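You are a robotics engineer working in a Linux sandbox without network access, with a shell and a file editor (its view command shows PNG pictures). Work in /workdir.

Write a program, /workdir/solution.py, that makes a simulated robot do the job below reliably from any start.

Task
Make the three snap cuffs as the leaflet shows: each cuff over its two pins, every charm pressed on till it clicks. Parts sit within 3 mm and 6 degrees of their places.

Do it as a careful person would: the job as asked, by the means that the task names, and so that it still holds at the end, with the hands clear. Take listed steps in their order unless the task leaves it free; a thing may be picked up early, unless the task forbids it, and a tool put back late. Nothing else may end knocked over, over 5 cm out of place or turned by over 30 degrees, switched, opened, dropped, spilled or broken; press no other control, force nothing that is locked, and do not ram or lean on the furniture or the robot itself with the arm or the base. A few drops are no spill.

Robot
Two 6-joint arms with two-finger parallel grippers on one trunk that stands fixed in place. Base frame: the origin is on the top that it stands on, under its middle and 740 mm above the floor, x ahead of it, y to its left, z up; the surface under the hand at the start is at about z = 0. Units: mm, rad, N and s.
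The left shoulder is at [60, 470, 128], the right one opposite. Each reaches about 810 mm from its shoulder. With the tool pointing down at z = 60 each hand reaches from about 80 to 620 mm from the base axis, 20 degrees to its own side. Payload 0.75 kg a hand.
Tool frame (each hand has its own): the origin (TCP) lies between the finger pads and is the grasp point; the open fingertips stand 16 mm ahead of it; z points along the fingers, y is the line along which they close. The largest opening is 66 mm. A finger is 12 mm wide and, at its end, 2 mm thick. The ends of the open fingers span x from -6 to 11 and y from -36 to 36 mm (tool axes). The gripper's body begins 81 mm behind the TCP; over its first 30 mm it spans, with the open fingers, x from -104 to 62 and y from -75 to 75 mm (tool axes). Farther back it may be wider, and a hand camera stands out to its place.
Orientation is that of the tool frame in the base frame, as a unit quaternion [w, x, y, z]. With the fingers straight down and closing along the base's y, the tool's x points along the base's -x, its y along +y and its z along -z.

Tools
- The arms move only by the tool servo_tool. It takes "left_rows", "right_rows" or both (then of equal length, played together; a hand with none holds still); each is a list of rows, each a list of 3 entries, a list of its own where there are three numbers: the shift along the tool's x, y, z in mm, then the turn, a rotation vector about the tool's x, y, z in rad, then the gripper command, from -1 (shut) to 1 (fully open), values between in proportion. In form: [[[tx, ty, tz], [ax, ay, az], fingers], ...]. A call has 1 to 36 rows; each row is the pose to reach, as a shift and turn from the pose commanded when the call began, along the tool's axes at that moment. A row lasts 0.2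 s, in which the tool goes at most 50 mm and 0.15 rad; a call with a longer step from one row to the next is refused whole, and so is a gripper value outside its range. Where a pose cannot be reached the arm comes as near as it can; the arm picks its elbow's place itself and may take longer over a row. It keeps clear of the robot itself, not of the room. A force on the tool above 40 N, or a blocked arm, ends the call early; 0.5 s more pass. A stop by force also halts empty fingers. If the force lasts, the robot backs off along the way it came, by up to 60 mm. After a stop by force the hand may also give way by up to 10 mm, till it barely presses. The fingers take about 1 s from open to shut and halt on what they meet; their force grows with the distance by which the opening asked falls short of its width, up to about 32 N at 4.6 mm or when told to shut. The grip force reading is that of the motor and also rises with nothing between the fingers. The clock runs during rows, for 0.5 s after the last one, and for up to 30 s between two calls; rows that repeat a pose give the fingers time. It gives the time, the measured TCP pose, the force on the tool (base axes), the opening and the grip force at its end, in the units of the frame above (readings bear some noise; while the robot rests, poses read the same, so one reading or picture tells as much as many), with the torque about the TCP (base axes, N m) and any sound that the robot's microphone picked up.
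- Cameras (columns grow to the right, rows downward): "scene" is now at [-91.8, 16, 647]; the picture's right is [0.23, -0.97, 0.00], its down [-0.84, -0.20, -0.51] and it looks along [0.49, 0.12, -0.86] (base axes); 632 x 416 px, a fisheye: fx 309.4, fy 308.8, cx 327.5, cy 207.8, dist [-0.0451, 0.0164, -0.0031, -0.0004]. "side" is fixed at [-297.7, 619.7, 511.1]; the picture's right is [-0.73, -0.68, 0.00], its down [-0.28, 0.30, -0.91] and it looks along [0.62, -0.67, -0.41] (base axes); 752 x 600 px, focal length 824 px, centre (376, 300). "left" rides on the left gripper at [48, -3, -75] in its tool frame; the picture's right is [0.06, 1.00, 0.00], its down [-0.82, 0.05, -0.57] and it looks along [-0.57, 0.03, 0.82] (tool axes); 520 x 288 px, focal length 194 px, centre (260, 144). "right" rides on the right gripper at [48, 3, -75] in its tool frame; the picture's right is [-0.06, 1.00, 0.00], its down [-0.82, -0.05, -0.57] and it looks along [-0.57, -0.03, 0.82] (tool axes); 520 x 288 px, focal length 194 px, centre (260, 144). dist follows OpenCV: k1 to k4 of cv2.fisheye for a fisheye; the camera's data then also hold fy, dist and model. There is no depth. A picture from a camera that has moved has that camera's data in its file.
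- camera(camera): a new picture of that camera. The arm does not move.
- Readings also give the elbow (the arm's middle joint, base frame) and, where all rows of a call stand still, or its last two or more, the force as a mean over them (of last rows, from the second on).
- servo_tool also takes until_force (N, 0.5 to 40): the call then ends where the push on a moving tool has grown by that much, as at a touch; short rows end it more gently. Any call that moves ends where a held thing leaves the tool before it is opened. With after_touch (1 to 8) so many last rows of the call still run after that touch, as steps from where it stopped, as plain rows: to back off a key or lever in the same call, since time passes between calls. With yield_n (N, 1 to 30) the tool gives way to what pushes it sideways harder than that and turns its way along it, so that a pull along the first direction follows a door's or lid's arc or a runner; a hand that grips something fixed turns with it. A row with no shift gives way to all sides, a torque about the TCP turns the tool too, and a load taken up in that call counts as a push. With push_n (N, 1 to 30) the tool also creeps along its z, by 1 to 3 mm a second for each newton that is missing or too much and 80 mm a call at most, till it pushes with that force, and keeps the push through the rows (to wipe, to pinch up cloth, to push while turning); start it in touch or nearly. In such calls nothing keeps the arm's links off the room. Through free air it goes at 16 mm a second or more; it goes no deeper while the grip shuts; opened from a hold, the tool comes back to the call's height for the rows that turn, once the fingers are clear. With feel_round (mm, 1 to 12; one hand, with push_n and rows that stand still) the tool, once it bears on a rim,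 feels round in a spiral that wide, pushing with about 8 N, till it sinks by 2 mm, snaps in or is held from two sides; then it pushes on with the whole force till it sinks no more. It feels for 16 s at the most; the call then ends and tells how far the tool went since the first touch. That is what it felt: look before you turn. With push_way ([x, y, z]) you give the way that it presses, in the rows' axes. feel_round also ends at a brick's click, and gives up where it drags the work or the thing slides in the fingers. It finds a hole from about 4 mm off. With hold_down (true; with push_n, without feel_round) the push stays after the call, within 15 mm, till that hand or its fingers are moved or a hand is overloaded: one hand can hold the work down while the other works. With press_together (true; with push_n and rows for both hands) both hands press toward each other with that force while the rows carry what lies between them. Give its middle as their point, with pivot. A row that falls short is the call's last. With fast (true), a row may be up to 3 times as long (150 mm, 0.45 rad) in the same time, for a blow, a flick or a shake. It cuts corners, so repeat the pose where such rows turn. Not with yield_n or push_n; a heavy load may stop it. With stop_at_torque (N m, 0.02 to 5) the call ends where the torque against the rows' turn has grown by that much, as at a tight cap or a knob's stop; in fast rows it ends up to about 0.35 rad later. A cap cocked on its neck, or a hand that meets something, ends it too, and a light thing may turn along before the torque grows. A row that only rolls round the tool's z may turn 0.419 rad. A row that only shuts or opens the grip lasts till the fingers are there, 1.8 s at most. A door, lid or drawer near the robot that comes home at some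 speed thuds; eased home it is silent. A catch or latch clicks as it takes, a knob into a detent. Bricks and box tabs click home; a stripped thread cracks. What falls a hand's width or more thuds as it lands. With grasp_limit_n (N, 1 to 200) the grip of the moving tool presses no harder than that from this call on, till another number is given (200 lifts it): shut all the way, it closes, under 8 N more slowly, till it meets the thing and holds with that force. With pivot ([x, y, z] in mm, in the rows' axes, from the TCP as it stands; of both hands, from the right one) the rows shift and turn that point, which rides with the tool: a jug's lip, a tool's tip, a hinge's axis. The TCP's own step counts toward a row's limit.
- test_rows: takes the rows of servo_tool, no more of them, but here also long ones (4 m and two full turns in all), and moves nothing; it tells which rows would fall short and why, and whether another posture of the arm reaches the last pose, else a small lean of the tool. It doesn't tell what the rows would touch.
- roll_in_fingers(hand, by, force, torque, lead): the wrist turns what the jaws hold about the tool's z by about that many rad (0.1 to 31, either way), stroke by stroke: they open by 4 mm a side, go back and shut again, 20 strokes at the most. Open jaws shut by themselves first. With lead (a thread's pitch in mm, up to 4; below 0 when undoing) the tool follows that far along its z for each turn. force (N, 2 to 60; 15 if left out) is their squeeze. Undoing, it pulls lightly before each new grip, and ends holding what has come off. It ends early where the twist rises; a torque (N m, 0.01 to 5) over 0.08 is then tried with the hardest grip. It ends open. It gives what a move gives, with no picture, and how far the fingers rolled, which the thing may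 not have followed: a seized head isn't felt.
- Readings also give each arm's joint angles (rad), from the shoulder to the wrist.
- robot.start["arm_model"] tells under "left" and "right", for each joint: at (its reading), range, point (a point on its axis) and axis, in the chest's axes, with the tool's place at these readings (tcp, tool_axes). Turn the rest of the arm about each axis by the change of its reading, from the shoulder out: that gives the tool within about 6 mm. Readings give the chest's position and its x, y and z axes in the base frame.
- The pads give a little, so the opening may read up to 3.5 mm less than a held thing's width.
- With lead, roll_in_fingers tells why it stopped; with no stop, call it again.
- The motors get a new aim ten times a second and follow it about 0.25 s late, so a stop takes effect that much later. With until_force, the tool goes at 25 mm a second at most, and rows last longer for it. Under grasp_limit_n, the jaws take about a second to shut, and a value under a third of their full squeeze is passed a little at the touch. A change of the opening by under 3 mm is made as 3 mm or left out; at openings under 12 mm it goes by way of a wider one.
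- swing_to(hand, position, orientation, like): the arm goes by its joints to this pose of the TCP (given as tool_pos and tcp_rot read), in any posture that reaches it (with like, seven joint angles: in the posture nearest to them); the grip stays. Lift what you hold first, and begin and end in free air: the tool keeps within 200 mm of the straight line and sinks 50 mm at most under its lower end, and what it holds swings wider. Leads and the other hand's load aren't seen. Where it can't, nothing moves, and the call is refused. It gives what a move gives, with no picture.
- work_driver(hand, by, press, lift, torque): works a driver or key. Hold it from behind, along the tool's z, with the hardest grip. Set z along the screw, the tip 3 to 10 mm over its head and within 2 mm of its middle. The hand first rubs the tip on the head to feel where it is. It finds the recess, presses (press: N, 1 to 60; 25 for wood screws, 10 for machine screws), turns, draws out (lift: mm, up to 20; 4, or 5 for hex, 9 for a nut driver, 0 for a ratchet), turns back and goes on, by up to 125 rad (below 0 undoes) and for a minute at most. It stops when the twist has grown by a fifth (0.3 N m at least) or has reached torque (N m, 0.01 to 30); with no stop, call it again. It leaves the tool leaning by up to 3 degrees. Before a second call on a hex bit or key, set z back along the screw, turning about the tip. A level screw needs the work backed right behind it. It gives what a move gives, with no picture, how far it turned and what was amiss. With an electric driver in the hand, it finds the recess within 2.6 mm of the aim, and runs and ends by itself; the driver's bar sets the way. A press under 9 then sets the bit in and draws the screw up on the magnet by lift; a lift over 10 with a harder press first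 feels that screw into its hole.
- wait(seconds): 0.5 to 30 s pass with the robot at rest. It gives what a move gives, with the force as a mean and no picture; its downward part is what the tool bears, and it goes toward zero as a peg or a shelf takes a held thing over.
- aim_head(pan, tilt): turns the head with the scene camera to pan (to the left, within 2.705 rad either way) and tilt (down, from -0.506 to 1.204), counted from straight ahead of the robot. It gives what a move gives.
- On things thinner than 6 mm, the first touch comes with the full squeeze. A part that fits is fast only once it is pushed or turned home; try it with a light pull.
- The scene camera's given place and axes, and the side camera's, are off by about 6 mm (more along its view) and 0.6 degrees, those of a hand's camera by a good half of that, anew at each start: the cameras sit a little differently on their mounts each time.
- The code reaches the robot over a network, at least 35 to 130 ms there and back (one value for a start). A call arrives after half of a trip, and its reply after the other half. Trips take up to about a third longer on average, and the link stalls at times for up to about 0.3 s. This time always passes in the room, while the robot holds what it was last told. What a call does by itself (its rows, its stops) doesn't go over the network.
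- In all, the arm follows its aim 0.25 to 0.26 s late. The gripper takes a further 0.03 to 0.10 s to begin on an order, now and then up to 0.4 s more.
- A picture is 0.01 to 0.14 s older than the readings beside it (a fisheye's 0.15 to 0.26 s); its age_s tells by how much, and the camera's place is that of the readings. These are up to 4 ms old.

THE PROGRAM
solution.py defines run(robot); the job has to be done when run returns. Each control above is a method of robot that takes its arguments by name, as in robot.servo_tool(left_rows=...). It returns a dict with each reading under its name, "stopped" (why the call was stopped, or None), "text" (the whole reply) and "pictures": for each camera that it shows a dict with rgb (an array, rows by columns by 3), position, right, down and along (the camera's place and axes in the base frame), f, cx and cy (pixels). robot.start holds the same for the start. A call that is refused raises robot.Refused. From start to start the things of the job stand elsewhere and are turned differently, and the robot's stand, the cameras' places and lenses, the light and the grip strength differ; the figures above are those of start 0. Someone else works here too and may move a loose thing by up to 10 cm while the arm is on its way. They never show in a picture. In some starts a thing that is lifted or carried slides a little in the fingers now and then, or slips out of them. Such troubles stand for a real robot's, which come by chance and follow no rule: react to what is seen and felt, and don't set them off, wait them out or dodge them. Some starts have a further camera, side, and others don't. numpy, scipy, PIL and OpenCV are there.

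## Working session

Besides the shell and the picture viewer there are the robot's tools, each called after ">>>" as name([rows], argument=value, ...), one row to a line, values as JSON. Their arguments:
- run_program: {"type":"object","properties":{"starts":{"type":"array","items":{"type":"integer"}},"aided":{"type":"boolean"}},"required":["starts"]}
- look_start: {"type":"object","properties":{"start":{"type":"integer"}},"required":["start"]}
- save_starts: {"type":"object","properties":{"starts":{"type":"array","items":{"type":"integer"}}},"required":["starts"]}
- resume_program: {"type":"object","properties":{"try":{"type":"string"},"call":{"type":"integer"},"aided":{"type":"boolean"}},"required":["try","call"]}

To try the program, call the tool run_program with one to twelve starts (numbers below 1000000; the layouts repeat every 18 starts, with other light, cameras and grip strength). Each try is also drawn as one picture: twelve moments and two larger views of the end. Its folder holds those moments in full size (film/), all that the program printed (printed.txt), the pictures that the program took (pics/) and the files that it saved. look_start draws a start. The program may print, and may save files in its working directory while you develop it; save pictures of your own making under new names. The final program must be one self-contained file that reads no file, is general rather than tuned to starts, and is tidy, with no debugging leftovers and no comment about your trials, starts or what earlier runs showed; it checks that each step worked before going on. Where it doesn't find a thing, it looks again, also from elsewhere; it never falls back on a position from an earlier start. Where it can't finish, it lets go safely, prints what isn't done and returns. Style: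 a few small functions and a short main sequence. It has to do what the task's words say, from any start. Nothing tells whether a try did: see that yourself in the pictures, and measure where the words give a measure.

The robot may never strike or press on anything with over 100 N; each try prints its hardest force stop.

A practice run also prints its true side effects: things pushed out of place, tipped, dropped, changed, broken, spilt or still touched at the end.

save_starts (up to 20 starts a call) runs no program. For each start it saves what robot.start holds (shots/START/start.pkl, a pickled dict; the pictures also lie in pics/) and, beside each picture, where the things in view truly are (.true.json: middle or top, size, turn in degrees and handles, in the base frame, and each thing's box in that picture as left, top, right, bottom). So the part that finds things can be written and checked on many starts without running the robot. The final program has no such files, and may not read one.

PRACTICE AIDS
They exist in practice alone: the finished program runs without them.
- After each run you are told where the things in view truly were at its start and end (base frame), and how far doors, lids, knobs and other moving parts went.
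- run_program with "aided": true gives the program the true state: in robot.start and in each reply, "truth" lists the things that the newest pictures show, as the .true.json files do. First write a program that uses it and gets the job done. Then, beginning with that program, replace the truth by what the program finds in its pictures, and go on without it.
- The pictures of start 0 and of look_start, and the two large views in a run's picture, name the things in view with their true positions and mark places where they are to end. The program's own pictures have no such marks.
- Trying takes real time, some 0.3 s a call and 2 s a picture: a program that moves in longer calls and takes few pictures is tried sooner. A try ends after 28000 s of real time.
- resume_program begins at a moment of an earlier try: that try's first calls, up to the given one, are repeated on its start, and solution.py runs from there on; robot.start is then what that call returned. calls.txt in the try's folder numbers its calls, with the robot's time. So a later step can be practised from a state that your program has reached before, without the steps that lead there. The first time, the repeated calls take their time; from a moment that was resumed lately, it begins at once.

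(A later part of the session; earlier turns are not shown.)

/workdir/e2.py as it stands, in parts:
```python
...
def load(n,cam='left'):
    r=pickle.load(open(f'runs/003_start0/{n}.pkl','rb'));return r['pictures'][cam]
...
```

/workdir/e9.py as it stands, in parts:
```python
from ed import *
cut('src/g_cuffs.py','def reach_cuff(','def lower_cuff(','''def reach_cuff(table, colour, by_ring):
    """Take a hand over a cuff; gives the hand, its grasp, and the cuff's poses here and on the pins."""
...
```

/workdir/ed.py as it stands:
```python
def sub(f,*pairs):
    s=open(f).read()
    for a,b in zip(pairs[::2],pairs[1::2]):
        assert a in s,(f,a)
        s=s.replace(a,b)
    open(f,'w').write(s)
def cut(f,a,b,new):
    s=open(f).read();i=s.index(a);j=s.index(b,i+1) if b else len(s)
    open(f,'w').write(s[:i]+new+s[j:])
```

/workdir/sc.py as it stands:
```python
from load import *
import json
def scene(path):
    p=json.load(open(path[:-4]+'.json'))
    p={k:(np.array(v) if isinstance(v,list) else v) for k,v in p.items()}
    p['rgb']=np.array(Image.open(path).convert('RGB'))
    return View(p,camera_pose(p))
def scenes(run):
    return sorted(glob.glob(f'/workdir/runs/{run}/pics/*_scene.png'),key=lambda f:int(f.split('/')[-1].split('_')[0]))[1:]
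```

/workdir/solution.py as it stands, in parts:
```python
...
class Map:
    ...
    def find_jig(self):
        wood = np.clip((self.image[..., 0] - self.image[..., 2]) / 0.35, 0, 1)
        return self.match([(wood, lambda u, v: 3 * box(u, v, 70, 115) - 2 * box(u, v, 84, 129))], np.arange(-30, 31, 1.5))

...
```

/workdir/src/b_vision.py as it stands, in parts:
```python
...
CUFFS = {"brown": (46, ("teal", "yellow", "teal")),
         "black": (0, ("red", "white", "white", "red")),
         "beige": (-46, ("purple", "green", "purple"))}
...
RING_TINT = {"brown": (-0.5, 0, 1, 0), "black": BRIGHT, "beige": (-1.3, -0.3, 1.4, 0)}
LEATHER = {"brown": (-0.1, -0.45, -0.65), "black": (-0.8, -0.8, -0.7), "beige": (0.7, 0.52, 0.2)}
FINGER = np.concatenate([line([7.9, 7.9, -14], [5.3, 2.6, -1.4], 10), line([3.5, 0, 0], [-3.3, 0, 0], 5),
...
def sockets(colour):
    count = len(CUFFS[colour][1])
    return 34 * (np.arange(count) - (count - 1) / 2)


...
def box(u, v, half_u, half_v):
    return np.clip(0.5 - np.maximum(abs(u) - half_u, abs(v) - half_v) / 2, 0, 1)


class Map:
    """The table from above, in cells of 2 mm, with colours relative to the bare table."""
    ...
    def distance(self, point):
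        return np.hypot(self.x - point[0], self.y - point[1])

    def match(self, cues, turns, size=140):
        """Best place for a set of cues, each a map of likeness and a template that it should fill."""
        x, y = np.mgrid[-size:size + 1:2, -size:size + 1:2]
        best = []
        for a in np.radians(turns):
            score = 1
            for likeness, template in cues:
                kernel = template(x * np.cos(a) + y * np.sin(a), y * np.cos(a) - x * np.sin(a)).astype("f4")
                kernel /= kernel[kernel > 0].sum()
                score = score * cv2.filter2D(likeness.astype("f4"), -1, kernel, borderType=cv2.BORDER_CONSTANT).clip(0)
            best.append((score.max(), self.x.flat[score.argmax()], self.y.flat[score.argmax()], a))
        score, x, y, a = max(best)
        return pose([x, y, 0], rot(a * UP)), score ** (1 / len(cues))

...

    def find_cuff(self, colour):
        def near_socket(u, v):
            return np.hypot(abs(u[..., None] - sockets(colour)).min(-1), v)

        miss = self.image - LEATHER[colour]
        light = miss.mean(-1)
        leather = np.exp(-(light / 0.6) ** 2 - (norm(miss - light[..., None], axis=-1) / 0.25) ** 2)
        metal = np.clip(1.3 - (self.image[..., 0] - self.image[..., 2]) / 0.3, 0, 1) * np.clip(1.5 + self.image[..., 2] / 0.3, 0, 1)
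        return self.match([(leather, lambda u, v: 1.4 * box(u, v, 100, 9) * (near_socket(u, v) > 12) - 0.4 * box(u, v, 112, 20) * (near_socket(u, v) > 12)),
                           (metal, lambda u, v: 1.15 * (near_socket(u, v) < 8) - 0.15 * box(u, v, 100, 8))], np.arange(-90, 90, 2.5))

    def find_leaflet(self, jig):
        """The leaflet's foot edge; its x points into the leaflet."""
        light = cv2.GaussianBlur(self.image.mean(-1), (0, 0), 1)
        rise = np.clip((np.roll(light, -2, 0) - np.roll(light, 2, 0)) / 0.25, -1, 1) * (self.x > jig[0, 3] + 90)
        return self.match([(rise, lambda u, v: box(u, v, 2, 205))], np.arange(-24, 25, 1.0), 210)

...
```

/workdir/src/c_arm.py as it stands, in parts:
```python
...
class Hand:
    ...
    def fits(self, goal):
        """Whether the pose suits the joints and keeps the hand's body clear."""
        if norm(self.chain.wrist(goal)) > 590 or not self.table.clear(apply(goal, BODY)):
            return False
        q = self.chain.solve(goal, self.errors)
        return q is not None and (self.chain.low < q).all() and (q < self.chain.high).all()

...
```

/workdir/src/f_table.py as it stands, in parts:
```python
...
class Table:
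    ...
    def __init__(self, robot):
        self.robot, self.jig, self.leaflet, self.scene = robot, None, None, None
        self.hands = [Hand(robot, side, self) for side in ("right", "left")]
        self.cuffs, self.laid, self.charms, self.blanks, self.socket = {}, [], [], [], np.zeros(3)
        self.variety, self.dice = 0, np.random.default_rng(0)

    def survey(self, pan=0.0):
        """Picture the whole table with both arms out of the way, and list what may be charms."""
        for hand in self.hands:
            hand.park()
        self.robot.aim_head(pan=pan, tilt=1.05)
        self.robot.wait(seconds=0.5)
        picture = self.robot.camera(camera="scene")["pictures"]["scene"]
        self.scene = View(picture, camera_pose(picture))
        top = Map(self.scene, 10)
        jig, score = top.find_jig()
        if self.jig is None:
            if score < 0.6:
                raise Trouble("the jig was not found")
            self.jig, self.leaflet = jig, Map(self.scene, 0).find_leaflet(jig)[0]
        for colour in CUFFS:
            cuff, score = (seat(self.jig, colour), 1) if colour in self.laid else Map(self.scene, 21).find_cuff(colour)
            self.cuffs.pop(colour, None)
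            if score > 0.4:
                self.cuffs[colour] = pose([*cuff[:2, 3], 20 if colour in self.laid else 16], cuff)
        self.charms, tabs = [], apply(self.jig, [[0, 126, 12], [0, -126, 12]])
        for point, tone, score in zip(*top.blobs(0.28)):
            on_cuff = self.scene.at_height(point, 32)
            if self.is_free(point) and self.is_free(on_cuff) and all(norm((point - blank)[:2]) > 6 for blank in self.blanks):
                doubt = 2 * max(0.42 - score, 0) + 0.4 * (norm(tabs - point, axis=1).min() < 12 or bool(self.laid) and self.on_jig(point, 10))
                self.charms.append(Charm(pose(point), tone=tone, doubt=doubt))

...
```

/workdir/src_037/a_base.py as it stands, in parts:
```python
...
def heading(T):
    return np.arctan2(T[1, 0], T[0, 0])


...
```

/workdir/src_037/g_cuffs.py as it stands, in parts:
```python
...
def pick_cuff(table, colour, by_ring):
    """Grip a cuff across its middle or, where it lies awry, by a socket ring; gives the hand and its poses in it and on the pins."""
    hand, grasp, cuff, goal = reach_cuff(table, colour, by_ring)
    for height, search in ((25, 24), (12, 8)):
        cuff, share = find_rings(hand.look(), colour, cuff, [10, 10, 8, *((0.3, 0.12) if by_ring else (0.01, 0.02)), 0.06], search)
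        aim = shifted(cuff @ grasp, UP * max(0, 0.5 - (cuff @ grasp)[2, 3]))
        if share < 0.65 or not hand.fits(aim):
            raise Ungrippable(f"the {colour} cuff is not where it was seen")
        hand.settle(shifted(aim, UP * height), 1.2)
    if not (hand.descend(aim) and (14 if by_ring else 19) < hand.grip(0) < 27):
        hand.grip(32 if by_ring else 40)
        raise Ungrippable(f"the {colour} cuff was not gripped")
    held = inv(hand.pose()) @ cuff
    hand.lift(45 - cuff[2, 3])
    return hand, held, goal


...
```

```bash
cd /workdir; (python3 t3.py "dark=0.6,lightw=0.8" "dark=0.6,lightw=0.8,hue=0.25" "dark=0.3,lightw=0.8,mneg=0.3" > /tmp/c0 &) ; time python3 t3.py "dark=0.6,lightw=0.8,neg=0.25" "dark=0.6,lightw=0.8,split=False,mneg=0.3" "dark=0.6,lightw=0.8,hue=0.13" > /tmp/c1; sleep 20; cat /tmp/c0; echo; cat /tmp/c1
```

```text
dark=0.6,lightw=0.8
true min [0.35 0.37 0.47] false max [0.38 0.5  0.44] ratio min [1.06 0.9  1.33] mean [1.56 1.49 1.67]
dark=0.6,lightw=0.8,hue=0.25
true min [0.41 0.35 0.48] false max [0.41 0.49 0.45] ratio min [1.08 0.8  1.29] mean [1.41 1.43 1.62]

dark=0.6,lightw=0.8,neg=0.25
true min [0.4  0.52 0.57] false max [0.42 0.53 0.5 ] ratio min [1.08 1.13 1.25] mean [1.56 1.47 1.59]
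dark=0.6,lightw=0.8,split=False,mneg=0.3
true min [0.44 0.41 0.49] false max [0.37 0.45 0.42] ratio min [1.17 1.18 1.24] mean [1.67 1.62 1.85]
dark=0.6,lightw=0.8,hue=0.13
true min [0.25 0.36 0.43] false max [0.32 0.47 0.43] ratio min [1.01 0.94 1.34] mean [1.75 1.51 1.72]
real	3m58.992s
user	3m47.289s
sys	0m7.354s
```

```bash
cd /workdir; cat /tmp/c0; (python3 t3.py "dark=0.6,lightw=0.7,split=False,mneg=0.3,neg=0.25" "dark=0.8,lightw=0.7,split=False,mneg=0.45,neg=0.25" > /tmp/c0 &) ; time python3 t3.py "dark=0.6,lightw=0.7,split=False,mneg=0.3,neg=0.25,hue=0.22" "dark=1.0,lightw=0.7,split=False,mneg=0.3,neg=0.15" > /tmp/c1; sleep 10; cat /tmp/c0; echo; cat /tmp/c1
```

```text
dark=0.6,lightw=0.8
true min [0.35 0.37 0.47] false max [0.38 0.5  0.44] ratio min [1.06 0.9  1.33] mean [1.56 1.49 1.67]
dark=0.6,lightw=0.8,hue=0.25
true min [0.41 0.35 0.48] false max [0.41 0.49 0.45] ratio min [1.08 0.8  1.29] mean [1.41 1.43 1.62]
dark=0.3,lightw=0.8,mneg=0.3
true min [0.34 0.36 0.44] false max [0.32 0.46 0.41] ratio min [1.06 1.07 1.42] mean [1.69 1.61 1.81]
dark=0.6,lightw=0.7,split=False,mneg=0.3,neg=0.25
true min [0.48 0.56 0.55] false max [0.43 0.48 0.47] ratio min [1.2  1.24 1.22] mean [1.63 1.56 1.77]
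dark=0.8,lightw=0.7,split=False,mneg=0.45,neg=0.25
true min [0.44 0.43 0.46] false max [0.41 0.42 0.42] ratio min [1.19 1.29 1.15] mean [1.66 1.73 1.84]

dark=0.6,lightw=0.7,split=False,mneg=0.3,neg=0.25,hue=0.22
true min [0.52 0.57 0.57] false max [0.46 0.49 0.48] ratio min [1.2  1.23 1.22] mean [1.55 1.54 1.74]
dark=1.0,lightw=0.7,split=False,mneg=0.3,neg=0.15
true min [0.5  0.52 0.58] false max [0.48 0.53 0.53] ratio min [1.18 1.25 1.1 ] mean [1.55 1.5  1.65]
real	2m2.694s
user	1m57.177s
sys	0m3.752s
```

```bash
cd /workdir; cat ed.py; python3 - <<'E'
from ed import *
sub('src/b_vision.py','''LEATHER = {"brown": (-0.1, -0.45, -0.65), "black": (-0.8, -0.8, -0.7), "beige": (0.7, 0.52, 0.2)}''','''LEATHER = {"brown": (-0.08, -0.4, -0.6), "black": (-0.65, -0.62, -0.52), "beige": (0.69, 0.51, 0.27)}''')
E
grep -n "LEATHER" src/*.py
```

```text
def sub(f,*pairs):
    s=open(f).read()
    for a,b in zip(pairs[::2],pairs[1::2]):
        assert a in s,(f,a)
        s=s.replace(a,b)
    open(f,'w').write(s)
def cut(f,a,b,new):
    s=open(f).read();i=s.index(a);j=s.index(b,i+1) if b else len(s)
    open(f,'w').write(s[:i]+new+s[j:])
src/b_vision.py:141:LEATHER = {"brown": (-0.08, -0.4, -0.6), "black": (-0.65, -0.62, -0.52), "beige": (0.69, 0.51, 0.27)}
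src/b_vision.py:199:        miss = self.image - LEATHER[colour]
```

```bash
cd /workdir; python3 - <<'E'
from ed import *
f='src/b_vision.py'
sub(f,'''    def match(self, cues, turns, size=140):''','''    def match(self, cues, turns, size=140, trust=1):''',
'''            score = 1
            for likeness''','''            score = trust
            for likeness''')
cut(f,'    def find_cuff(self, colour):','    def find_leaflet','''    def likeness(self, tone):
        """How well each cell matches a colour, in dim light or in light so bright that the camera clips it."""
        white, lights = self.image.max((0, 1)), np.arange(-0.5, 0.51, 0.1)
        misses = [(light / 0.7) ** 2 + (norm(self.image - np.minimum(light + tone, white), axis=-1) / 0.2) ** 2 for light in lights]
        return np.exp(-np.min(misses, 0))

    def find_cuff(self, colour, missed):
        """A strap with metal sockets; places where a hand has missed it count for less."""
        def near_socket(u, v):
            return np.hypot(abs(u[..., None] - sockets(colour)).min(-1), v)

        leather = self.likeness(np.array(LEATHER[colour]))
        metal = np.clip(1.5 - (self.image[..., 0] - self.image[..., 2]) / 0.15, 0, 1) * np.clip(0.6 + self.image[..., 2] / 0.3, 0, 1)
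        cues = [(leather, lambda u, v: (1.25 * box(u, v, 100, 9) - 0.25 * box(u, v, 112, 20)) * (near_socket(u, v) > 12)),
                (metal, lambda u, v: 1.3 * (near_socket(u, v) < 8) - 0.3 * box(u, v, 100, 8))]
        return self.match(cues, np.arange(-90, 90, 2.5), 116, 0.8 ** sum(self.distance(place) < 22 for place in missed))

''')
sub('src/f_table.py','''        self.variety, self.dice = 0, np.random.default_rng(0)
''','''        self.missed, self.variety, self.dice = {colour: [] for colour in CUFFS}, 0, np.random.default_rng(0)
''','''Map(self.scene, 21).find_cuff(colour)
''','''Map(self.scene, 21).find_cuff(colour, self.missed[colour])
''','''            if score > 0.4:
                self.cuffs''','''            if score > 0.3:
                self.cuffs''')
sub('src/g_cuffs.py','''        if share < 0.65 or not hand.fits(aim):
            raise''','''        if share < 0.65 or not hand.fits(aim):
            table.missed[colour].append(table.cuffs[colour][:3, 3])
            raise''')
E
cat > t.py <<'E'
from sc import *
import sys
cv2.setNumThreads(1)
D2=pickle.load(open('cuffset2.pkl','rb'))
m=Map(scene(D2[0][1]),21);k=int(sys.argv[1]);lo=[]
for s,f,t,_,im in D2[k::2]:
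    m.image=im.astype('f4');row=[]
    for c in CUFFS:
        T,sc=m.find_cuff(c,[]);e=norm(T[:2,3]-t[c][0]);a=(np.degrees(heading(T))-t[c][1]+90)%180-90;row.append((sc,e,abs(a)))
    row=np.array(row);lo.append(row)
    if row[:,1].max()>7 or row[:,2].max()>3 or row[:,0].min()<.52: print(s,*row)
lo=np.array(lo);print(lo.min(0)[:,0],lo.max(0)[:,1:])
print(m.find_cuff('beige',[T[:3,3]]*2),m.find_cuff('beige',[T[:3,3]]*6))
E
(python3 t.py 0 > /tmp/c0 &); time python3 t.py 1; sleep 8; cat /tmp/c0
```

```text
80 [0.67 4.24 1.  ] [0.72 2.24 1.  ] [0.76 2.83 3.5 ]
110 [0.5  6.08 1.5 ] [0.64 5.   1.  ] [0.7  2.83 1.  ]
217 [0.67 3.16 1.  ] [0.68 3.61 1.5 ] [0.57 1.   4.  ]
[0.5  0.61 0.57] [[6.08 2.5 ]
 [5.   2.5 ]
 [5.   4.  ]]
(array([[  0.98,  -0.17,   0.  , 308.  ],
       [  0.17,   0.98,   0.  , 240.  ],
       [  0.  ,   0.  ,   1.  ,   0.  ],
       [  0.  ,   0.  ,   0.  ,   1.  ]]), np.float64(0.5931694084112958)) (array([[  0.13,  -0.99,   0.  , 280.  ],
       [  0.99,   0.13,   0.  , 158.  ],
       [  0.  ,   0.  ,   1.  ,   0.  ],
       [  0.  ,   0.  ,   0.  ,   1.  ]]), np.float64(0.40858820358352105))
216 [0.74 1.   1.  ] [0.75 2.24 1.  ] [0.56 2.24 3.5 ]
[0.54 0.57 0.56] [[5.1  2.  ]
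 [5.39 2.5 ]
 [4.47 3.5 ]]
(array([[  0.98,   0.22,   0.  , 368.  ],
       [ -0.22,   0.98,   0.  , 244.  ],
       [  0.  ,   0.  ,   1.  ,   0.  ],
       [  0.  ,   0.  ,   0.  ,   1.  ]]), np.float64(0.6050228992987577)) (array([[  0.98,   0.17,   0.  , 400.  ],
       [ -0.17,   0.98,   0.  , 236.  ],
       [  0.  ,   0.  ,   1.  ,   0.  ],
       [  0.  ,   0.  ,   0.  ,   1.  ]]), np.float64(0.3880732915449489))
real	2m34.207s
user	2m31.896s
sys	0m0.171s
```

```bash
cd /workdir; cat > t.py <<'E'
from sc import *
import sys
cv2.setNumThreads(1)
D2=pickle.load(open('cuffset2.pkl','rb'))
m=Map(scene(D2[0][1]),21);k=int(sys.argv[1]);lo=[]
for s,f,t,_,im in D2[k::2]:
    m.image=im.astype('f4');lo.append((round(float(m.find_jig()[1]),2),s))
print(sorted(lo)[:8])
E
(python3 t.py 0 > /tmp/c0 &); python3 t.py 1; sleep 3; cat /tmp/c0; cat src/[a-i]_*.py > solution.py; python3 -m py_compile solution.py; python3 -m pyflakes solution.py 2>&1 | head; wc -l solution.py; cp solution.py good_042.py
```

```text
[(0.85, 58), (0.86, 225), (0.88, 0), (0.89, 16), (0.89, 80), (0.89, 98), (0.89, 110), (0.9, 74)]
[(0.84, 103), (0.87, 210), (0.88, 4), (0.88, 14), (0.88, 52), (0.88, 83), (0.88, 200), (0.89, 95)]
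python3.13: No module named pyflakes
1316 solution.py
```

>>> run_program(starts=[216,217,227,300,301,302,303,304,305,308,309,310])

```text
start 216: the program ran to its end; ended at 1127 s after 749 calls; force stops 0; side effects: none; picture: runs/042_start216/film.png
truly, at the start (base frame, mm): brown leather cuff middle [356.0, 185.0, 20.0], turned 19.0 degrees; black leather cuff middle [328.0, 265.0, 20.0], turned 19.0 degrees; beige leather cuff middle [342.0, 225.0, 20.0], turned 19.0 degrees; teal snap charm middle [324.0, 4.0, 19.0], turned 10.0 degrees; yellow snap charm middle [164.0, -53.0, 7.0], turned -123.0 degrees; teal snap charm middle [438.0, -206.0, 7.0], turned -95.0 degrees; red snap charm middle [348.0, -277.0, 15.0], turned -75.0 degrees; white snap charm middle [299.0, -130.0, 13.0], turned -133.0 degrees; white snap charm middle [157.0, -115.0, 7.0], turned 87.0 degrees; red snap charm middle [183.0, 37.0, 7.0], turned -165.0 degrees; purple snap charm middle [281.0, 15.0, 19.0], turned 57.0 degrees; green snap charm middle [458.0, -375.0, 7.0], turned 90.0 degrees; purple snap charm middle [321.0, -405.0, 7.0], turned -180.0 degrees; charm board middle [279.0, -251.0, 7.0], turned -96.0 degrees; cuff rest middle [342.0, 225.0, 8.0], turned -71.0 degrees; cuff leaflet middle [576.0, 95.0, 133.0], turned -89.0 degrees
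truly, at the end (base frame, mm): brown leather cuff middle [351.0, -11.0, 24.0], turned -90.0 degrees; black leather cuff middle [305.0, -10.0, 24.0], turned -90.0 degrees; beige leather cuff middle [259.0, -11.0, 24.0], turned -90.0 degrees; teal snap charm middle [351.0, -45.0, 31.0], turned 12.0 degrees; yellow snap charm middle [351.0, -11.0, 31.0], turned -138.0 degrees; teal snap charm middle [351.0, 23.0, 31.0], turned -74.0 degrees; red snap charm middle [304.0, -61.0, 31.0], turned -175.0 degrees; white snap charm middle [305.0, 7.0, 31.0], turned 169.0 degrees; white snap charm middle [304.0, -27.0, 31.0], turned 85.0 degrees; red snap charm middle [305.0, 41.0, 31.0], turned -106.0 degrees; purple snap charm middle [259.0, -45.0, 31.0], turned 112.0 degrees; green snap charm middle [259.0, -11.0, 31.0], turned 143.0 degrees; purple snap charm middle [259.0, 23.0, 31.0], turned -126.0 degrees; teal round bead middle [291.0, 464.0, 15.0], turned 90.0 degrees; white round bead middle [329.0, 464.0, 15.0], turned 90.0 degrees; red letter bead middle [291.0, 502.0, 15.0], turned -90.0 degrees
Trouble: a charm is no longer where it was seen
All three cuffs are made.

start 217: the program ran to its end; ended at 918 s after 611 calls; force stops 0; side effects: none; picture: runs/042_start217/film.png
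truly, at the start (base frame, mm): brown leather cuff middle [194.0, 170.0, 20.0], turned -6.0 degrees; black leather cuff middle [203.0, 254.0, 20.0], turned -6.0 degrees; beige leather cuff middle [199.0, 212.0, 20.0], turned -6.0 degrees; teal snap charm middle [186.0, -5.0, 7.0], turned -165.0 degrees; yellow snap charm middle [148.0, -177.0, 7.0], turned -133.0 degrees; teal snap charm middle [423.0, -219.0, 7.0], turned 67.0 degrees; red snap charm middle [155.0, -232.0, 7.0], turned -25.0 degrees; white snap charm middle [411.0, -56.0, 7.0], turned 175.0 degrees; white snap charm middle [160.0, 41.0, 7.0], turned -36.0 degrees; red snap charm middle [95.0, 23.0, 7.0], turned -139.0 degrees; purple snap charm middle [433.0, -118.0, 7.0], turned -71.0 degrees; green snap charm middle [356.0, -415.0, 7.0], turned -27.0 degrees; purple snap charm middle [285.0, -20.0, 19.0], turned -175.0 degrees; cuff rest middle [199.0, 212.0, 8.0], turned -96.0 degrees; charm board middle [310.0, -245.0, 7.0], turned -90.0 degrees; orange letter bead middle [329.0, 388.0, 15.0], turned -90.0 degrees
truly, at the end (base frame, mm): brown leather cuff middle [350.0, -10.0, 24.0], turned -90.0 degrees; black leather cuff middle [305.0, -10.0, 24.0], turned -90.0 degrees; beige leather cuff middle [259.0, -11.0, 24.0], turned 90.0 degrees; teal snap charm middle [350.0, -44.0, 31.0], turned -167.0 degrees; yellow snap charm middle [350.0, -10.0, 31.0], turned -135.0 degrees; teal snap charm middle [350.0, 24.0, 31.0], turned 93.0 degrees; red snap charm middle [306.0, -61.0, 31.0], turned -19.0 degrees; white snap charm middle [305.0, 7.0, 31.0], turned -170.0 degrees; white snap charm middle [305.0, -27.0, 31.0], turned 23.0 degrees; red snap charm middle [305.0, 41.0, 31.0], turned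 140.0 degrees; purple snap charm middle [259.0, 23.0, 31.0], turned -45.0 degrees; green snap charm middle [259.0, -11.0, 31.0], turned 32.0 degrees; purple snap charm middle [259.0, -45.0, 31.0], turned -73.0 degrees; red letter bead middle [291.0, 502.0, 15.0], turned -90.0 degrees; blue letter bead middle [291.0, 426.0, 15.0], turned -90.0 degrees; purple letter bead middle [253.0, 464.0, 15.0], turned -90.0 degrees
Trouble: the beige cuff is not over its pins
All three cuffs are made.

start 227: the program ran to its end; ended at 1055 s after 717 calls; force stops 0; side effects: none; picture: runs/042_start227/film.png
truly, at the start (base frame, mm): brown leather cuff middle [310.0, 207.0, 20.0], turned 10.0 degrees; black leather cuff middle [295.0, 289.0, 20.0], turned 10.0 degrees; beige leather cuff middle [302.0, 248.0, 20.0], turned 10.0 degrees; teal snap charm middle [354.0, -331.0, 7.0], turned 133.0 degrees; yellow snap charm middle [214.0, -88.0, 7.0], turned -137.0 degrees; teal snap charm middle [408.0, -105.0, 7.0], turned -104.0 degrees; red snap charm middle [330.0, -29.0, 19.0], turned 137.0 degrees; white snap charm middle [147.0, -94.0, 7.0], turned -24.0 degrees; white snap charm middle [414.0, 29.0, 7.0], turned -143.0 degrees; red snap charm middle [118.0, -146.0, 7.0], turned 173.0 degrees; purple snap charm middle [275.0, -249.0, 15.0], turned -81.0 degrees; green snap charm middle [182.0, -177.0, 7.0], turned 44.0 degrees; purple snap charm middle [154.0, -309.0, 7.0], turned -56.0 degrees; cuff rest middle [302.0, 248.0, 8.0], turned -80.0 degrees; charm board middle [306.0, -235.0, 7.0], turned -86.0 degrees; cuff leaflet middle [603.0, -114.0, 133.0], turned -92.0 degrees
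truly, at the end (base frame, mm): brown leather cuff middle [351.0, -11.0, 24.0], turned -90.0 degrees; black leather cuff middle [304.0, -10.0, 24.0], turned -90.0 degrees; beige leather cuff middle [258.0, -11.0, 24.0], turned -90.0 degrees; teal snap charm middle [351.0, -45.0, 31.0], turned 161.0 degrees; yellow snap charm middle [351.0, -11.0, 31.0], turned -79.0 degrees; teal snap charm middle [351.0, 23.0, 31.0], turned -91.0 degrees; red snap charm middle [304.0, -61.0, 31.0], turned -139.0 degrees; white snap charm middle [304.0, -27.0, 31.0], turned -15.0 degrees; white snap charm middle [304.0, 7.0, 31.0], turned -132.0 degrees; red snap charm middle [304.0, 41.0, 31.0], turned 77.0 degrees; purple snap charm middle [258.0, 23.0, 31.0], turned -39.0 degrees; green snap charm middle [258.0, -11.0, 31.0], turned 49.0 degrees; purple snap charm middle [258.0, -45.0, 31.0], turned -44.0 degrees; teal round bead middle [291.0, 464.0, 15.0], turned 90.0 degrees; red letter bead middle [291.0, 502.0, 15.0], turned -90.0 degrees; white round bead middle [329.0, 464.0, 15.0], turned 90.0 degrees
All three cuffs are made.

start 300: the program ran to its end; ended at 1067 s after 678 calls; force stops 0; side effects: none; picture: runs/042_start300/film.png
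truly, at the start (base frame, mm): brown leather cuff middle [243.0, 187.0, 20.0], turned -20.0 degrees; black leather cuff middle [272.0, 266.0, 20.0], turned -20.0 degrees; beige leather cuff middle [257.0, 226.0, 20.0], turned -20.0 degrees; teal snap charm middle [193.0, -320.0, 7.0], turned -168.0 degrees; yellow snap charm middle [254.0, -255.0, 7.0], turned 80.0 degrees; teal snap charm middle [351.0, -233.0, 15.0], turned 7.0 degrees; red snap charm middle [441.0, -84.0, 7.0], turned 133.0 degrees; white snap charm middle [147.0, -136.0, 7.0], turned 39.0 degrees; white snap charm middle [238.0, -95.0, 19.0], turned 118.0 degrees; red snap charm middle [442.0, 33.0, 7.0], turned 1.0 degrees; purple snap charm middle [476.0, -275.0, 7.0], turned -82.0 degrees; green snap charm middle [124.0, -54.0, 7.0], turned 145.0 degrees; purple snap charm middle [437.0, -157.0, 7.0], turned 133.0 degrees; charm board middle [370.0, -261.0, 7.0], turned -98.0 degrees; cuff leaflet middle [616.0, -120.0, 133.0], turned -86.0 degrees; cuff rest middle [257.0, 226.0, 8.0], turned -110.0 degrees
truly, at the end (base frame, mm): brown leather cuff middle [351.0, -10.0, 24.0], turned -90.0 degrees; black leather cuff middle [305.0, -9.0, 24.0], turned -90.0 degrees; beige leather cuff middle [259.0, -11.0, 24.0], turned -90.0 degrees; teal snap charm middle [351.0, -44.0, 31.0], turned -159.0 degrees; yellow snap charm middle [351.0, -10.0, 31.0], turned 93.0 degrees; teal snap charm middle [351.0, 24.0, 31.0], turned 14.0 degrees; red snap charm middle [305.0, -60.0, 31.0], turned 146.0 degrees; white snap charm middle [305.0, 8.0, 31.0], turned 45.0 degrees; white snap charm middle [305.0, -26.0, 31.0], turned 164.0 degrees; red snap charm middle [304.0, 42.0, 31.0], turned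 -24.0 degrees; purple snap charm middle [258.0, 23.0, 31.0], turned 21.0 degrees; green snap charm middle [259.0, -11.0, 31.0], turned 22.0 degrees; purple snap charm middle [259.0, -45.0, 31.0], turned 142.0 degrees; red letter bead middle [291.0, 502.0, 15.0], turned -90.0 degrees; blue letter bead middle [291.0, 426.0, 15.0], turned -90.0 degrees; purple letter bead middle [253.0, 464.0, 15.0], turned -90.0 degrees
All three cuffs are made.

start 301: the program ran to its end; ended at 1252 s after 805 calls; force stops 0; side effects: none; picture: runs/042_start301/film.png
truly, at the start (base frame, mm): brown leather cuff middle [308.0, 223.0, 20.0], turned 13.0 degrees; black leather cuff middle [289.0, 305.0, 20.0], turned 13.0 degrees; beige leather cuff middle [298.0, 264.0, 20.0], turned 13.0 degrees; teal snap charm middle [212.0, 3.0, 7.0], turned 173.0 degrees; yellow snap charm middle [92.0, -245.0, 7.0], turned -117.0 degrees; teal snap charm middle [313.0, -236.0, 15.0], turned -59.0 degrees; red snap charm middle [510.0, -236.0, 7.0], turned -4.0 degrees; white snap charm middle [459.0, -203.0, 7.0], turned 125.0 degrees; red snap charm middle [429.0, 120.0, 7.0], turned -15.0 degrees; purple snap charm middle [108.0, -199.0, 7.0], turned 74.0 degrees; green snap charm middle [332.0, 23.0, 19.0], turned -103.0 degrees; purple snap charm middle [432.0, 26.0, 7.0], turned 96.0 degrees; cuff rest middle [298.0, 264.0, 8.0], turned -77.0 degrees; charm board middle [310.0, -245.0, 7.0], turned -90.0 degrees; yellow letter bead middle [367.0, 388.0, 15.0], turned -90.0 degrees; orange letter bead middle [329.0, 388.0, 15.0], turned -90.0 degrees
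truly, at the end (base frame, mm): brown leather cuff middle [351.0, -11.0, 24.0], turned -90.0 degrees; black leather cuff middle [304.0, -10.0, 24.0], turned -90.0 degrees; beige leather cuff middle [260.0, -9.0, 24.0], turned 90.0 degrees; teal snap charm middle [351.0, -45.0, 31.0], turned -159.0 degrees; yellow snap charm middle [351.0, -11.0, 31.0], turned -157.0 degrees; teal snap charm middle [351.0, 23.0, 31.0], turned 15.0 degrees; red snap charm middle [304.0, 41.0, 31.0], turned 23.0 degrees; white snap charm middle [304.0, 7.0, 31.0], turned -62.0 degrees; white snap charm middle [304.0, -27.0, 31.0], turned -163.0 degrees; red snap charm middle [304.0, -61.0, 31.0], turned -51.0 degrees; purple snap charm middle [260.0, -43.0, 31.0], turned 47.0 degrees; green snap charm middle [260.0, -9.0, 31.0], turned 157.0 degrees; purple snap charm middle [260.0, 25.0, 31.0], turned 68.0 degrees; teal round bead middle [291.0, 464.0, 15.0], turned 90.0 degrees; white round bead middle [329.0, 464.0, 15.0], turned 90.0 degrees; red letter bead middle [291.0, 502.0, 15.0], turned -90.0 degrees
Trouble: the beige cuff is not over its pins
Trouble: a charm is no longer where it was seen
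All three cuffs are made.

start 302: the program ran to its end; ended at 1183 s after 833 calls; force stops 0; side effects: none; picture: runs/042_start302/film.png
truly, at the start (base frame, mm): brown leather cuff middle [228.0, 192.0, 20.0], turned -10.0 degrees; black leather cuff middle [243.0, 275.0, 20.0], turned -10.0 degrees; beige leather cuff middle [236.0, 233.0, 20.0], turned -10.0 degrees; teal snap charm middle [431.0, -355.0, 7.0], turned 50.0 degrees; yellow snap charm middle [178.0, -234.0, 7.0], turned -46.0 degrees; teal snap charm middle [397.0, -129.0, 7.0], turned 69.0 degrees; red snap charm middle [177.0, -125.0, 7.0], turned 101.0 degrees; white snap charm middle [469.0, -209.0, 7.0], turned -106.0 degrees; white snap charm middle [308.0, -225.0, 18.0], turned 38.0 degrees; red snap charm middle [255.0, -236.0, 15.0], turned -165.0 degrees; purple snap charm middle [481.0, -254.0, 7.0], turned 10.0 degrees; green snap charm middle [148.0, -305.0, 7.0], turned 109.0 degrees; purple snap charm middle [326.0, -389.0, 7.0], turned 92.0 degrees; black round bead middle [367.0, 502.0, 15.0], turned 90.0 degrees; pink letter bead middle [367.0, 426.0, 15.0], turned -90.0 degrees; white round bead middle [329.0, 464.0, 15.0], turned 90.0 degrees
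truly, at the end (base frame, mm): brown leather cuff middle [350.0, -11.0, 24.0], turned -90.0 degrees; black leather cuff middle [305.0, -9.0, 24.0], turned -90.0 degrees; beige leather cuff middle [258.0, -11.0, 24.0], turned -90.0 degrees; teal snap charm middle [350.0, 23.0, 31.0], turned 92.0 degrees; yellow snap charm middle [350.0, -11.0, 31.0], turned -48.0 degrees; teal snap charm middle [350.0, -45.0, 31.0], turned 99.0 degrees; red snap charm middle [305.0, -60.0, 31.0], turned 74.0 degrees; white snap charm middle [305.0, 8.0, 31.0], turned -40.0 degrees; white snap charm middle [305.0, -26.0, 31.0], turned 46.0 degrees; red snap charm middle [305.0, 42.0, 31.0], turned -102.0 degrees; purple snap charm middle [258.0, 23.0, 31.0], turned 50.0 degrees; green snap charm middle [258.0, -11.0, 31.0], turned 112.0 degrees; purple snap charm middle [258.0, -45.0, 31.0], turned 139.0 degrees; teal round bead middle [291.0, 464.0, 15.0], turned 90.0 degrees; red letter bead middle [291.0, 502.0, 15.0], turned -90.0 degrees; white round bead middle [329.0, 464.0, 15.0], turned 90.0 degrees
Trouble: a thing slipped out of the left hand
Trouble: a thing slipped out of the left hand
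Trouble: a charm is no longer where it was seen
All three cuffs are made.

start 303: the program ran to its end; ended at 1067 s after 694 calls; force stops 0; side effects: none; picture: runs/042_start303/film.png
truly, at the start (base frame, mm): brown leather cuff middle [207.0, 224.0, 20.0], turned -22.0 degrees; black leather cuff middle [238.0, 302.0, 20.0], turned -22.0 degrees; beige leather cuff middle [223.0, 263.0, 20.0], turned -22.0 degrees; teal snap charm middle [428.0, -351.0, 7.0], turned -85.0 degrees; yellow snap charm middle [349.0, -224.0, 15.0], turned -154.0 degrees; teal snap charm middle [376.0, -380.0, 7.0], turned 21.0 degrees; red snap charm middle [439.0, 19.0, 7.0], turned 46.0 degrees; white snap charm middle [440.0, -84.0, 7.0], turned -82.0 degrees; white snap charm middle [92.0, -268.0, 7.0], turned -19.0 degrees; red snap charm middle [109.0, -123.0, 7.0], turned -168.0 degrees; purple snap charm middle [167.0, -33.0, 7.0], turned 158.0 degrees; green snap charm middle [304.0, -251.0, 15.0], turned 35.0 degrees; purple snap charm middle [214.0, -89.0, 7.0], turned 1.0 degrees; charm board middle [332.0, -233.0, 7.0], turned -102.0 degrees; cuff rest middle [223.0, 263.0, 8.0], turned -112.0 degrees; cuff leaflet middle [620.0, -114.0, 133.0], turned -97.0 degrees
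truly, at the end (base frame, mm): brown leather cuff middle [350.0, -11.0, 24.0], turned -90.0 degrees; black leather cuff middle [306.0, -11.0, 24.0], turned -90.0 degrees; beige leather cuff middle [258.0, -10.0, 24.0], turned -90.0 degrees; teal snap charm middle [350.0, 23.0, 31.0], turned -15.0 degrees; yellow snap charm middle [350.0, -11.0, 31.0], turned 134.0 degrees; teal snap charm middle [350.0, -45.0, 31.0], turned 67.0 degrees; red snap charm middle [306.0, 40.0, 31.0], turned 51.0 degrees; white snap charm middle [306.0, 6.0, 31.0], turned -66.0 degrees; white snap charm middle [306.0, -28.0, 31.0], turned -72.0 degrees; red snap charm middle [306.0, -62.0, 31.0], turned 102.0 degrees; purple snap charm middle [258.0, -44.0, 31.0], turned 139.0 degrees; green snap charm middle [258.0, -10.0, 31.0], turned -40.0 degrees; purple snap charm middle [258.0, 24.0, 31.0], turned -40.0 degrees; teal round bead middle [291.0, 464.0, 15.0], turned 90.0 degrees; white round bead middle [329.0, 464.0, 15.0], turned 90.0 degrees; blue letter bead middle [291.0, 426.0, 15.0], turned -90.0 degrees
All three cuffs are made.

start 304: the program ran to its end; ended at 1137 s after 822 calls; force stops 0; side effects: none; picture: runs/042_start304/film.png
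truly, at the start (base frame, mm): brown leather cuff middle [274.0, 135.0, 20.0], turned -4.0 degrees; black leather cuff middle [280.0, 219.0, 20.0], turned -4.0 degrees; beige leather cuff middle [277.0, 177.0, 20.0], turned -4.0 degrees; teal snap charm middle [305.0, -404.0, 7.0], turned 52.0 degrees; yellow snap charm middle [330.0, -183.0, 7.0], turned 7.0 degrees; teal snap charm middle [135.0, -88.0, 7.0], turned 99.0 degrees; red snap charm middle [531.0, -260.0, 7.0], turned 68.0 degrees; white snap charm middle [123.0, -273.0, 7.0], turned 65.0 degrees; white snap charm middle [400.0, -75.0, 7.0], turned -124.0 degrees; red snap charm middle [337.0, -140.0, 7.0], turned -33.0 degrees; purple snap charm middle [332.0, -380.0, 7.0], turned -140.0 degrees; green snap charm middle [391.0, -191.0, 7.0], turned -45.0 degrees; purple snap charm middle [67.0, -329.0, 7.0], turned -150.0 degrees; pen leaflet middle [538.0, 600.0, 133.0], turned -90.0 degrees; black round bead middle [317.0, 452.0, 15.0], turned 90.0 degrees; black round bead middle [279.0, 452.0, 15.0], turned 90.0 degrees
truly, at the end (base frame, mm): brown leather cuff middle [301.0, -61.0, 24.0], turned -90.0 degrees; black leather cuff middle [255.0, -60.0, 24.0], turned -90.0 degrees; beige leather cuff middle [210.0, -60.0, 24.0], turned -90.0 degrees; teal snap charm middle [301.0, -27.0, 31.0], turned 104.0 degrees; yellow snap charm middle [301.0, -61.0, 31.0], turned 96.0 degrees; teal snap charm middle [302.0, -95.0, 31.0], turned 45.0 degrees; red snap charm middle [255.0, -9.0, 31.0], turned 113.0 degrees; white snap charm middle [255.0, -77.0, 31.0], turned 52.0 degrees; white snap charm middle [255.0, -43.0, 31.0], turned -101.0 degrees; red snap charm middle [255.0, -111.0, 31.0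], turned 21.0 degrees; purple snap charm middle [210.0, -94.0, 31.0], turned 176.0 degrees; green snap charm middle [210.0, -60.0, 31.0], turned -14.0 degrees; purple snap charm middle [210.0, -26.0, 31.0], turned 28.0 degrees; black round bead middle [317.0, 452.0, 15.0], turned 90.0 degrees; black round bead middle [279.0, 452.0, 15.0], turned 90.0 degrees; white round bead middle [279.0, 414.0, 15.0], turned 90.0 degrees
All three cuffs are made.

start 305: the program ran to its end; ended at 1115 s after 779 calls; force stops 0; side effects: none; picture: runs/042_start305/film.png
truly, at the start (base frame, mm): brown leather cuff middle [226.0, 190.0, 20.0], turned -11.0 degrees; black leather cuff middle [242.0, 272.0, 20.0], turned -11.0 degrees; beige leather cuff middle [234.0, 231.0, 20.0], turned -11.0 degrees; teal snap charm middle [407.0, 20.0, 7.0], turned 112.0 degrees; yellow snap charm middle [212.0, 64.0, 7.0], turned 15.0 degrees; teal snap charm middle [185.0, -193.0, 7.0], turned 175.0 degrees; red snap charm middle [200.0, -10.0, 7.0], turned -83.0 degrees; white snap charm middle [214.0, -120.0, 7.0], turned -69.0 degrees; white snap charm middle [81.0, -93.0, 7.0], turned -168.0 degrees; red snap charm middle [321.0, -352.0, 15.0], turned -13.0 degrees; purple snap charm middle [142.0, -346.0, 7.0], turned -18.0 degrees; green snap charm middle [418.0, -146.0, 7.0], turned 7.0 degrees; purple snap charm middle [174.0, -234.0, 7.0], turned -150.0 degrees; cuff rest middle [234.0, 231.0, 8.0], turned -101.0 degrees; cuff leaflet middle [633.0, 30.0, 133.0], turned -94.0 degrees; charm board middle [345.0, -289.0, 7.0], turned -80.0 degrees
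truly, at the end (base frame, mm): brown leather cuff middle [350.0, -10.0, 24.0], turned -90.0 degrees; black leather cuff middle [305.0, -10.0, 24.0], turned -90.0 degrees; beige leather cuff middle [259.0, -11.0, 24.0], turned -90.0 degrees; teal snap charm middle [350.0, 24.0, 31.0], turned 114.0 degrees; yellow snap charm middle [350.0, -10.0, 31.0], turned -78.0 degrees; teal snap charm middle [350.0, -44.0, 31.0], turned 162.0 degrees; red snap charm middle [305.0, 41.0, 31.0], turned -99.0 degrees; white snap charm middle [305.0, -27.0, 31.0], turned -44.0 degrees; white snap charm middle [305.0, 7.0, 31.0], turned 126.0 degrees; red snap charm middle [305.0, -61.0, 31.0], turned 15.0 degrees; purple snap charm middle [259.0, -45.0, 31.0], turned -11.0 degrees; green snap charm middle [259.0, -11.0, 31.0], turned 25.0 degrees; purple snap charm middle [259.0, 23.0, 31.0], turned -148.0 degrees; teal round bead middle [291.0, 464.0, 15.0], turned 90.0 degrees; white round bead middle [329.0, 464.0, 15.0], turned 90.0 degrees; red letter bead middle [291.0, 502.0, 15.0], turned -90.0 degrees
All three cuffs are made.

start 308: the program ran to its end; ended at 1128 s after 780 calls; force stops 0; side effects: none; picture: runs/042_start308/film.png
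truly, at the start (base frame, mm): brown leather cuff middle [466.0, 197.0, 20.0], turned 16.0 degrees; black leather cuff middle [443.0, 278.0, 20.0], turned 16.0 degrees; beige leather cuff middle [455.0, 237.0, 20.0], turned 16.0 degrees; teal snap charm middle [120.0, -271.0, 7.0], turned 133.0 degrees; yellow snap charm middle [430.0, -217.0, 7.0], turned 179.0 degrees; teal snap charm middle [195.0, -112.0, 7.0], turned -50.0 degrees; red snap charm middle [404.0, -169.0, 7.0], turned 82.0 degrees; white snap charm middle [240.0, 57.0, 19.0], turned 15.0 degrees; white snap charm middle [131.0, -54.0, 7.0], turned -30.0 degrees; red snap charm middle [254.0, -281.0, 15.0], turned -23.0 degrees; purple snap charm middle [398.0, 44.0, 7.0], turned 74.0 degrees; green snap charm middle [254.0, -162.0, 7.0], turned -17.0 degrees; purple snap charm middle [429.0, -5.0, 7.0], turned -95.0 degrees; charm board middle [286.0, -264.0, 7.0], turned -83.0 degrees; cuff rest middle [455.0, 237.0, 8.0], turned -74.0 degrees; cuff leaflet middle [586.0, -105.0, 133.0], turned -95.0 degrees
truly, at the end (base frame, mm): brown leather cuff middle [351.0, -10.0, 24.0], turned -90.0 degrees; black leather cuff middle [306.0, -11.0, 24.0], turned -90.0 degrees; beige leather cuff middle [260.0, -9.0, 24.0], turned -90.0 degrees; teal snap charm middle [352.0, 24.0, 31.0], turned -75.0 degrees; yellow snap charm middle [351.0, -10.0, 31.0], turned -158.0 degrees; teal snap charm middle [351.0, -44.0, 31.0], turned -65.0 degrees; red snap charm middle [306.0, 40.0, 31.0], turned 106.0 degrees; white snap charm middle [306.0, 6.0, 31.0], turned -42.0 degrees; white snap charm middle [306.0, -28.0, 31.0], turned -77.0 degrees; red snap charm middle [306.0, -62.0, 31.0], turned 7.0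 degrees; purple snap charm middle [260.0, 25.0, 31.0], turned 43.0 degrees; green snap charm middle [260.0, -9.0, 31.0], turned -8.0 degrees; purple snap charm middle [260.0, -43.0, 31.0], turned -81.0 degrees; teal round bead middle [291.0, 464.0, 15.0], turned 90.0 degrees; white round bead middle [329.0, 464.0, 15.0], turned 90.0 degrees; blue letter bead middle [291.0, 426.0, 15.0], turned -90.0 degrees
Trouble: a charm is no longer where it was seen
All three cuffs are made.

start 309: the program ran to its end; ended at 3512 s after 2393 calls; force stops 0; side effects: none; picture: runs/042_start309/film.png
truly, at the start (base frame, mm): brown leather cuff middle [393.0, 197.0, 20.0], turned -9.0 degrees; black leather cuff middle [406.0, 280.0, 20.0], turned -9.0 degrees; beige leather cuff middle [399.0, 239.0, 20.0], turned -9.0 degrees; teal snap charm middle [462.0, -96.0, 7.0], turned -110.0 degrees; yellow snap charm middle [409.0, -184.0, 7.0], turned -25.0 degrees; teal snap charm middle [404.0, -363.0, 8.0], turned 107.0 degrees; red snap charm middle [201.0, 24.0, 7.0], turned -82.0 degrees; white snap charm middle [186.0, -216.0, 7.0], turned 124.0 degrees; white snap charm middle [292.0, -321.0, 15.0], turned -128.0 degrees; red snap charm middle [68.0, -162.0, 7.0], turned -33.0 degrees; purple snap charm middle [213.0, -129.0, 7.0], turned 84.0 degrees; green snap charm middle [387.0, -288.0, 15.0], turned -128.0 degrees; purple snap charm middle [467.0, -221.0, 7.0], turned -122.0 degrees; cuff rest middle [399.0, 239.0, 8.0], turned -99.0 degrees; charm board middle [327.0, -291.0, 7.0], turned -99.0 degrees; orange letter bead middle [329.0, 388.0, 15.0], turned -90.0 degrees
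truly, at the end (base frame, mm): brown leather cuff middle [351.0, -11.0, 24.0], turned -90.0 degrees; black leather cuff middle [306.0, -10.0, 24.0], turned -90.0 degrees; beige leather cuff middle [259.0, -11.0, 24.0], turned -90.0 degrees; teal snap charm middle [351.0, -45.0, 31.0], turned -98.0 degrees; yellow snap charm middle [351.0, -11.0, 31.0], turned -7.0 degrees; teal snap charm middle [351.0, 23.0, 31.0], turned 166.0 degrees; red snap charm middle [306.0, 41.0, 31.0], turned -74.0 degrees; white snap charm middle [117.0, -154.0, 10.0], turned 110.0 degrees; white snap charm middle [306.0, -27.0, 31.0], turned -13.0 degrees; red snap charm middle [306.0, -61.0, 31.0], turned -107.0 degrees; purple snap charm middle [259.0, -45.0, 31.0], turned 97.0 degrees; green snap charm middle [259.0, -11.0, 31.0], turned -146.0 degrees; purple snap charm middle [258.0, 23.0, 31.0], turned -101.0 degrees; red letter bead middle [291.0, 502.0, 15.0], turned -90.0 degrees; blue letter bead middle [291.0, 426.0, 15.0], turned -90.0 degrees; purple letter bead middle [253.0, 464.0, 15.0], turned -90.0 degrees
Trouble: a thing slipped out of the left hand
Trouble: a charm is no longer where it was seen
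Trouble: a charm is no longer where it was seen
Trouble: no white charm was found
Trouble: no white charm was found
Trouble: no white charm was found
Trouble: no white charm was found
Trouble: no white charm was found
Not done: the white charm on the black cuff

start 310: the program ran to its end; ended at 1002 s after 666 calls; force stops 0; side effects: none; picture: runs/042_start310/film.png
truly, at the start (base frame, mm): brown leather cuff middle [325.0, 171.0, 20.0], turned -16.0 degrees; black leather cuff middle [347.0, 252.0, 20.0], turned -16.0 degrees; beige leather cuff middle [336.0, 212.0, 20.0], turned -16.0 degrees; teal snap charm middle [407.0, -18.0, 7.0], turned -116.0 degrees; yellow snap charm middle [179.0, -102.0, 7.0], turned -38.0 degrees; teal snap charm middle [327.0, -213.0, 7.0], turned -71.0 degrees; red snap charm middle [436.0, -375.0, 7.0], turned 178.0 degrees; white snap charm middle [67.0, -265.0, 7.0], turned -63.0 degrees; white snap charm middle [395.0, -201.0, 7.0], turned 42.0 degrees; red snap charm middle [195.0, 14.0, 7.0], turned -177.0 degrees; purple snap charm middle [383.0, -366.0, 7.0], turned -64.0 degrees; green snap charm middle [265.0, -146.0, 15.0], turned 96.0 degrees; purple snap charm middle [211.0, -15.0, 7.0], turned 48.0 degrees; cuff rest middle [336.0, 212.0, 8.0], turned -106.0 degrees; charm board middle [206.0, -221.0, 7.0], turned -78.0 degrees; cuff leaflet middle [610.0, -87.0, 133.0], turned -96.0 degrees
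truly, at the end (base frame, mm): brown leather cuff middle [351.0, -11.0, 24.0], turned -90.0 degrees; black leather cuff middle [304.0, -11.0, 24.0], turned -90.0 degrees; beige leather cuff middle [259.0, -11.0, 24.0], turned -90.0 degrees; teal snap charm middle [350.0, 23.0, 31.0], turned -107.0 degrees; teal snap charm middle [351.0, -45.0, 31.0], turned -59.0 degrees; red snap charm middle [304.0, 40.0, 31.0], turned -132.0 degrees; white snap charm middle [305.0, -28.0, 31.0], turned -158.0 degrees; white snap charm middle [304.0, 6.0, 31.0], turned 66.0 degrees; red snap charm middle [305.0, -62.0, 31.0], turned 167.0 degrees; purple snap charm middle [259.0, -45.0, 31.0], turned 7.0 degrees; green snap charm middle [259.0, -11.0, 31.0], turned 87.0 degrees; purple snap charm middle [259.0, 23.0, 31.0], turned -111.0 degrees; blue letter bead middle [291.0, 426.0, 15.0], turned -90.0 degrees; red letter bead middle [291.0, 502.0, 15.0], turned -90.0 degrees; purple letter bead middle [253.0, 464.0, 15.0], turned -90.0 degrees; orange letter bead middle [329.0, 388.0, 15.0], turned -90.0 degrees
All three cuffs are made.
```

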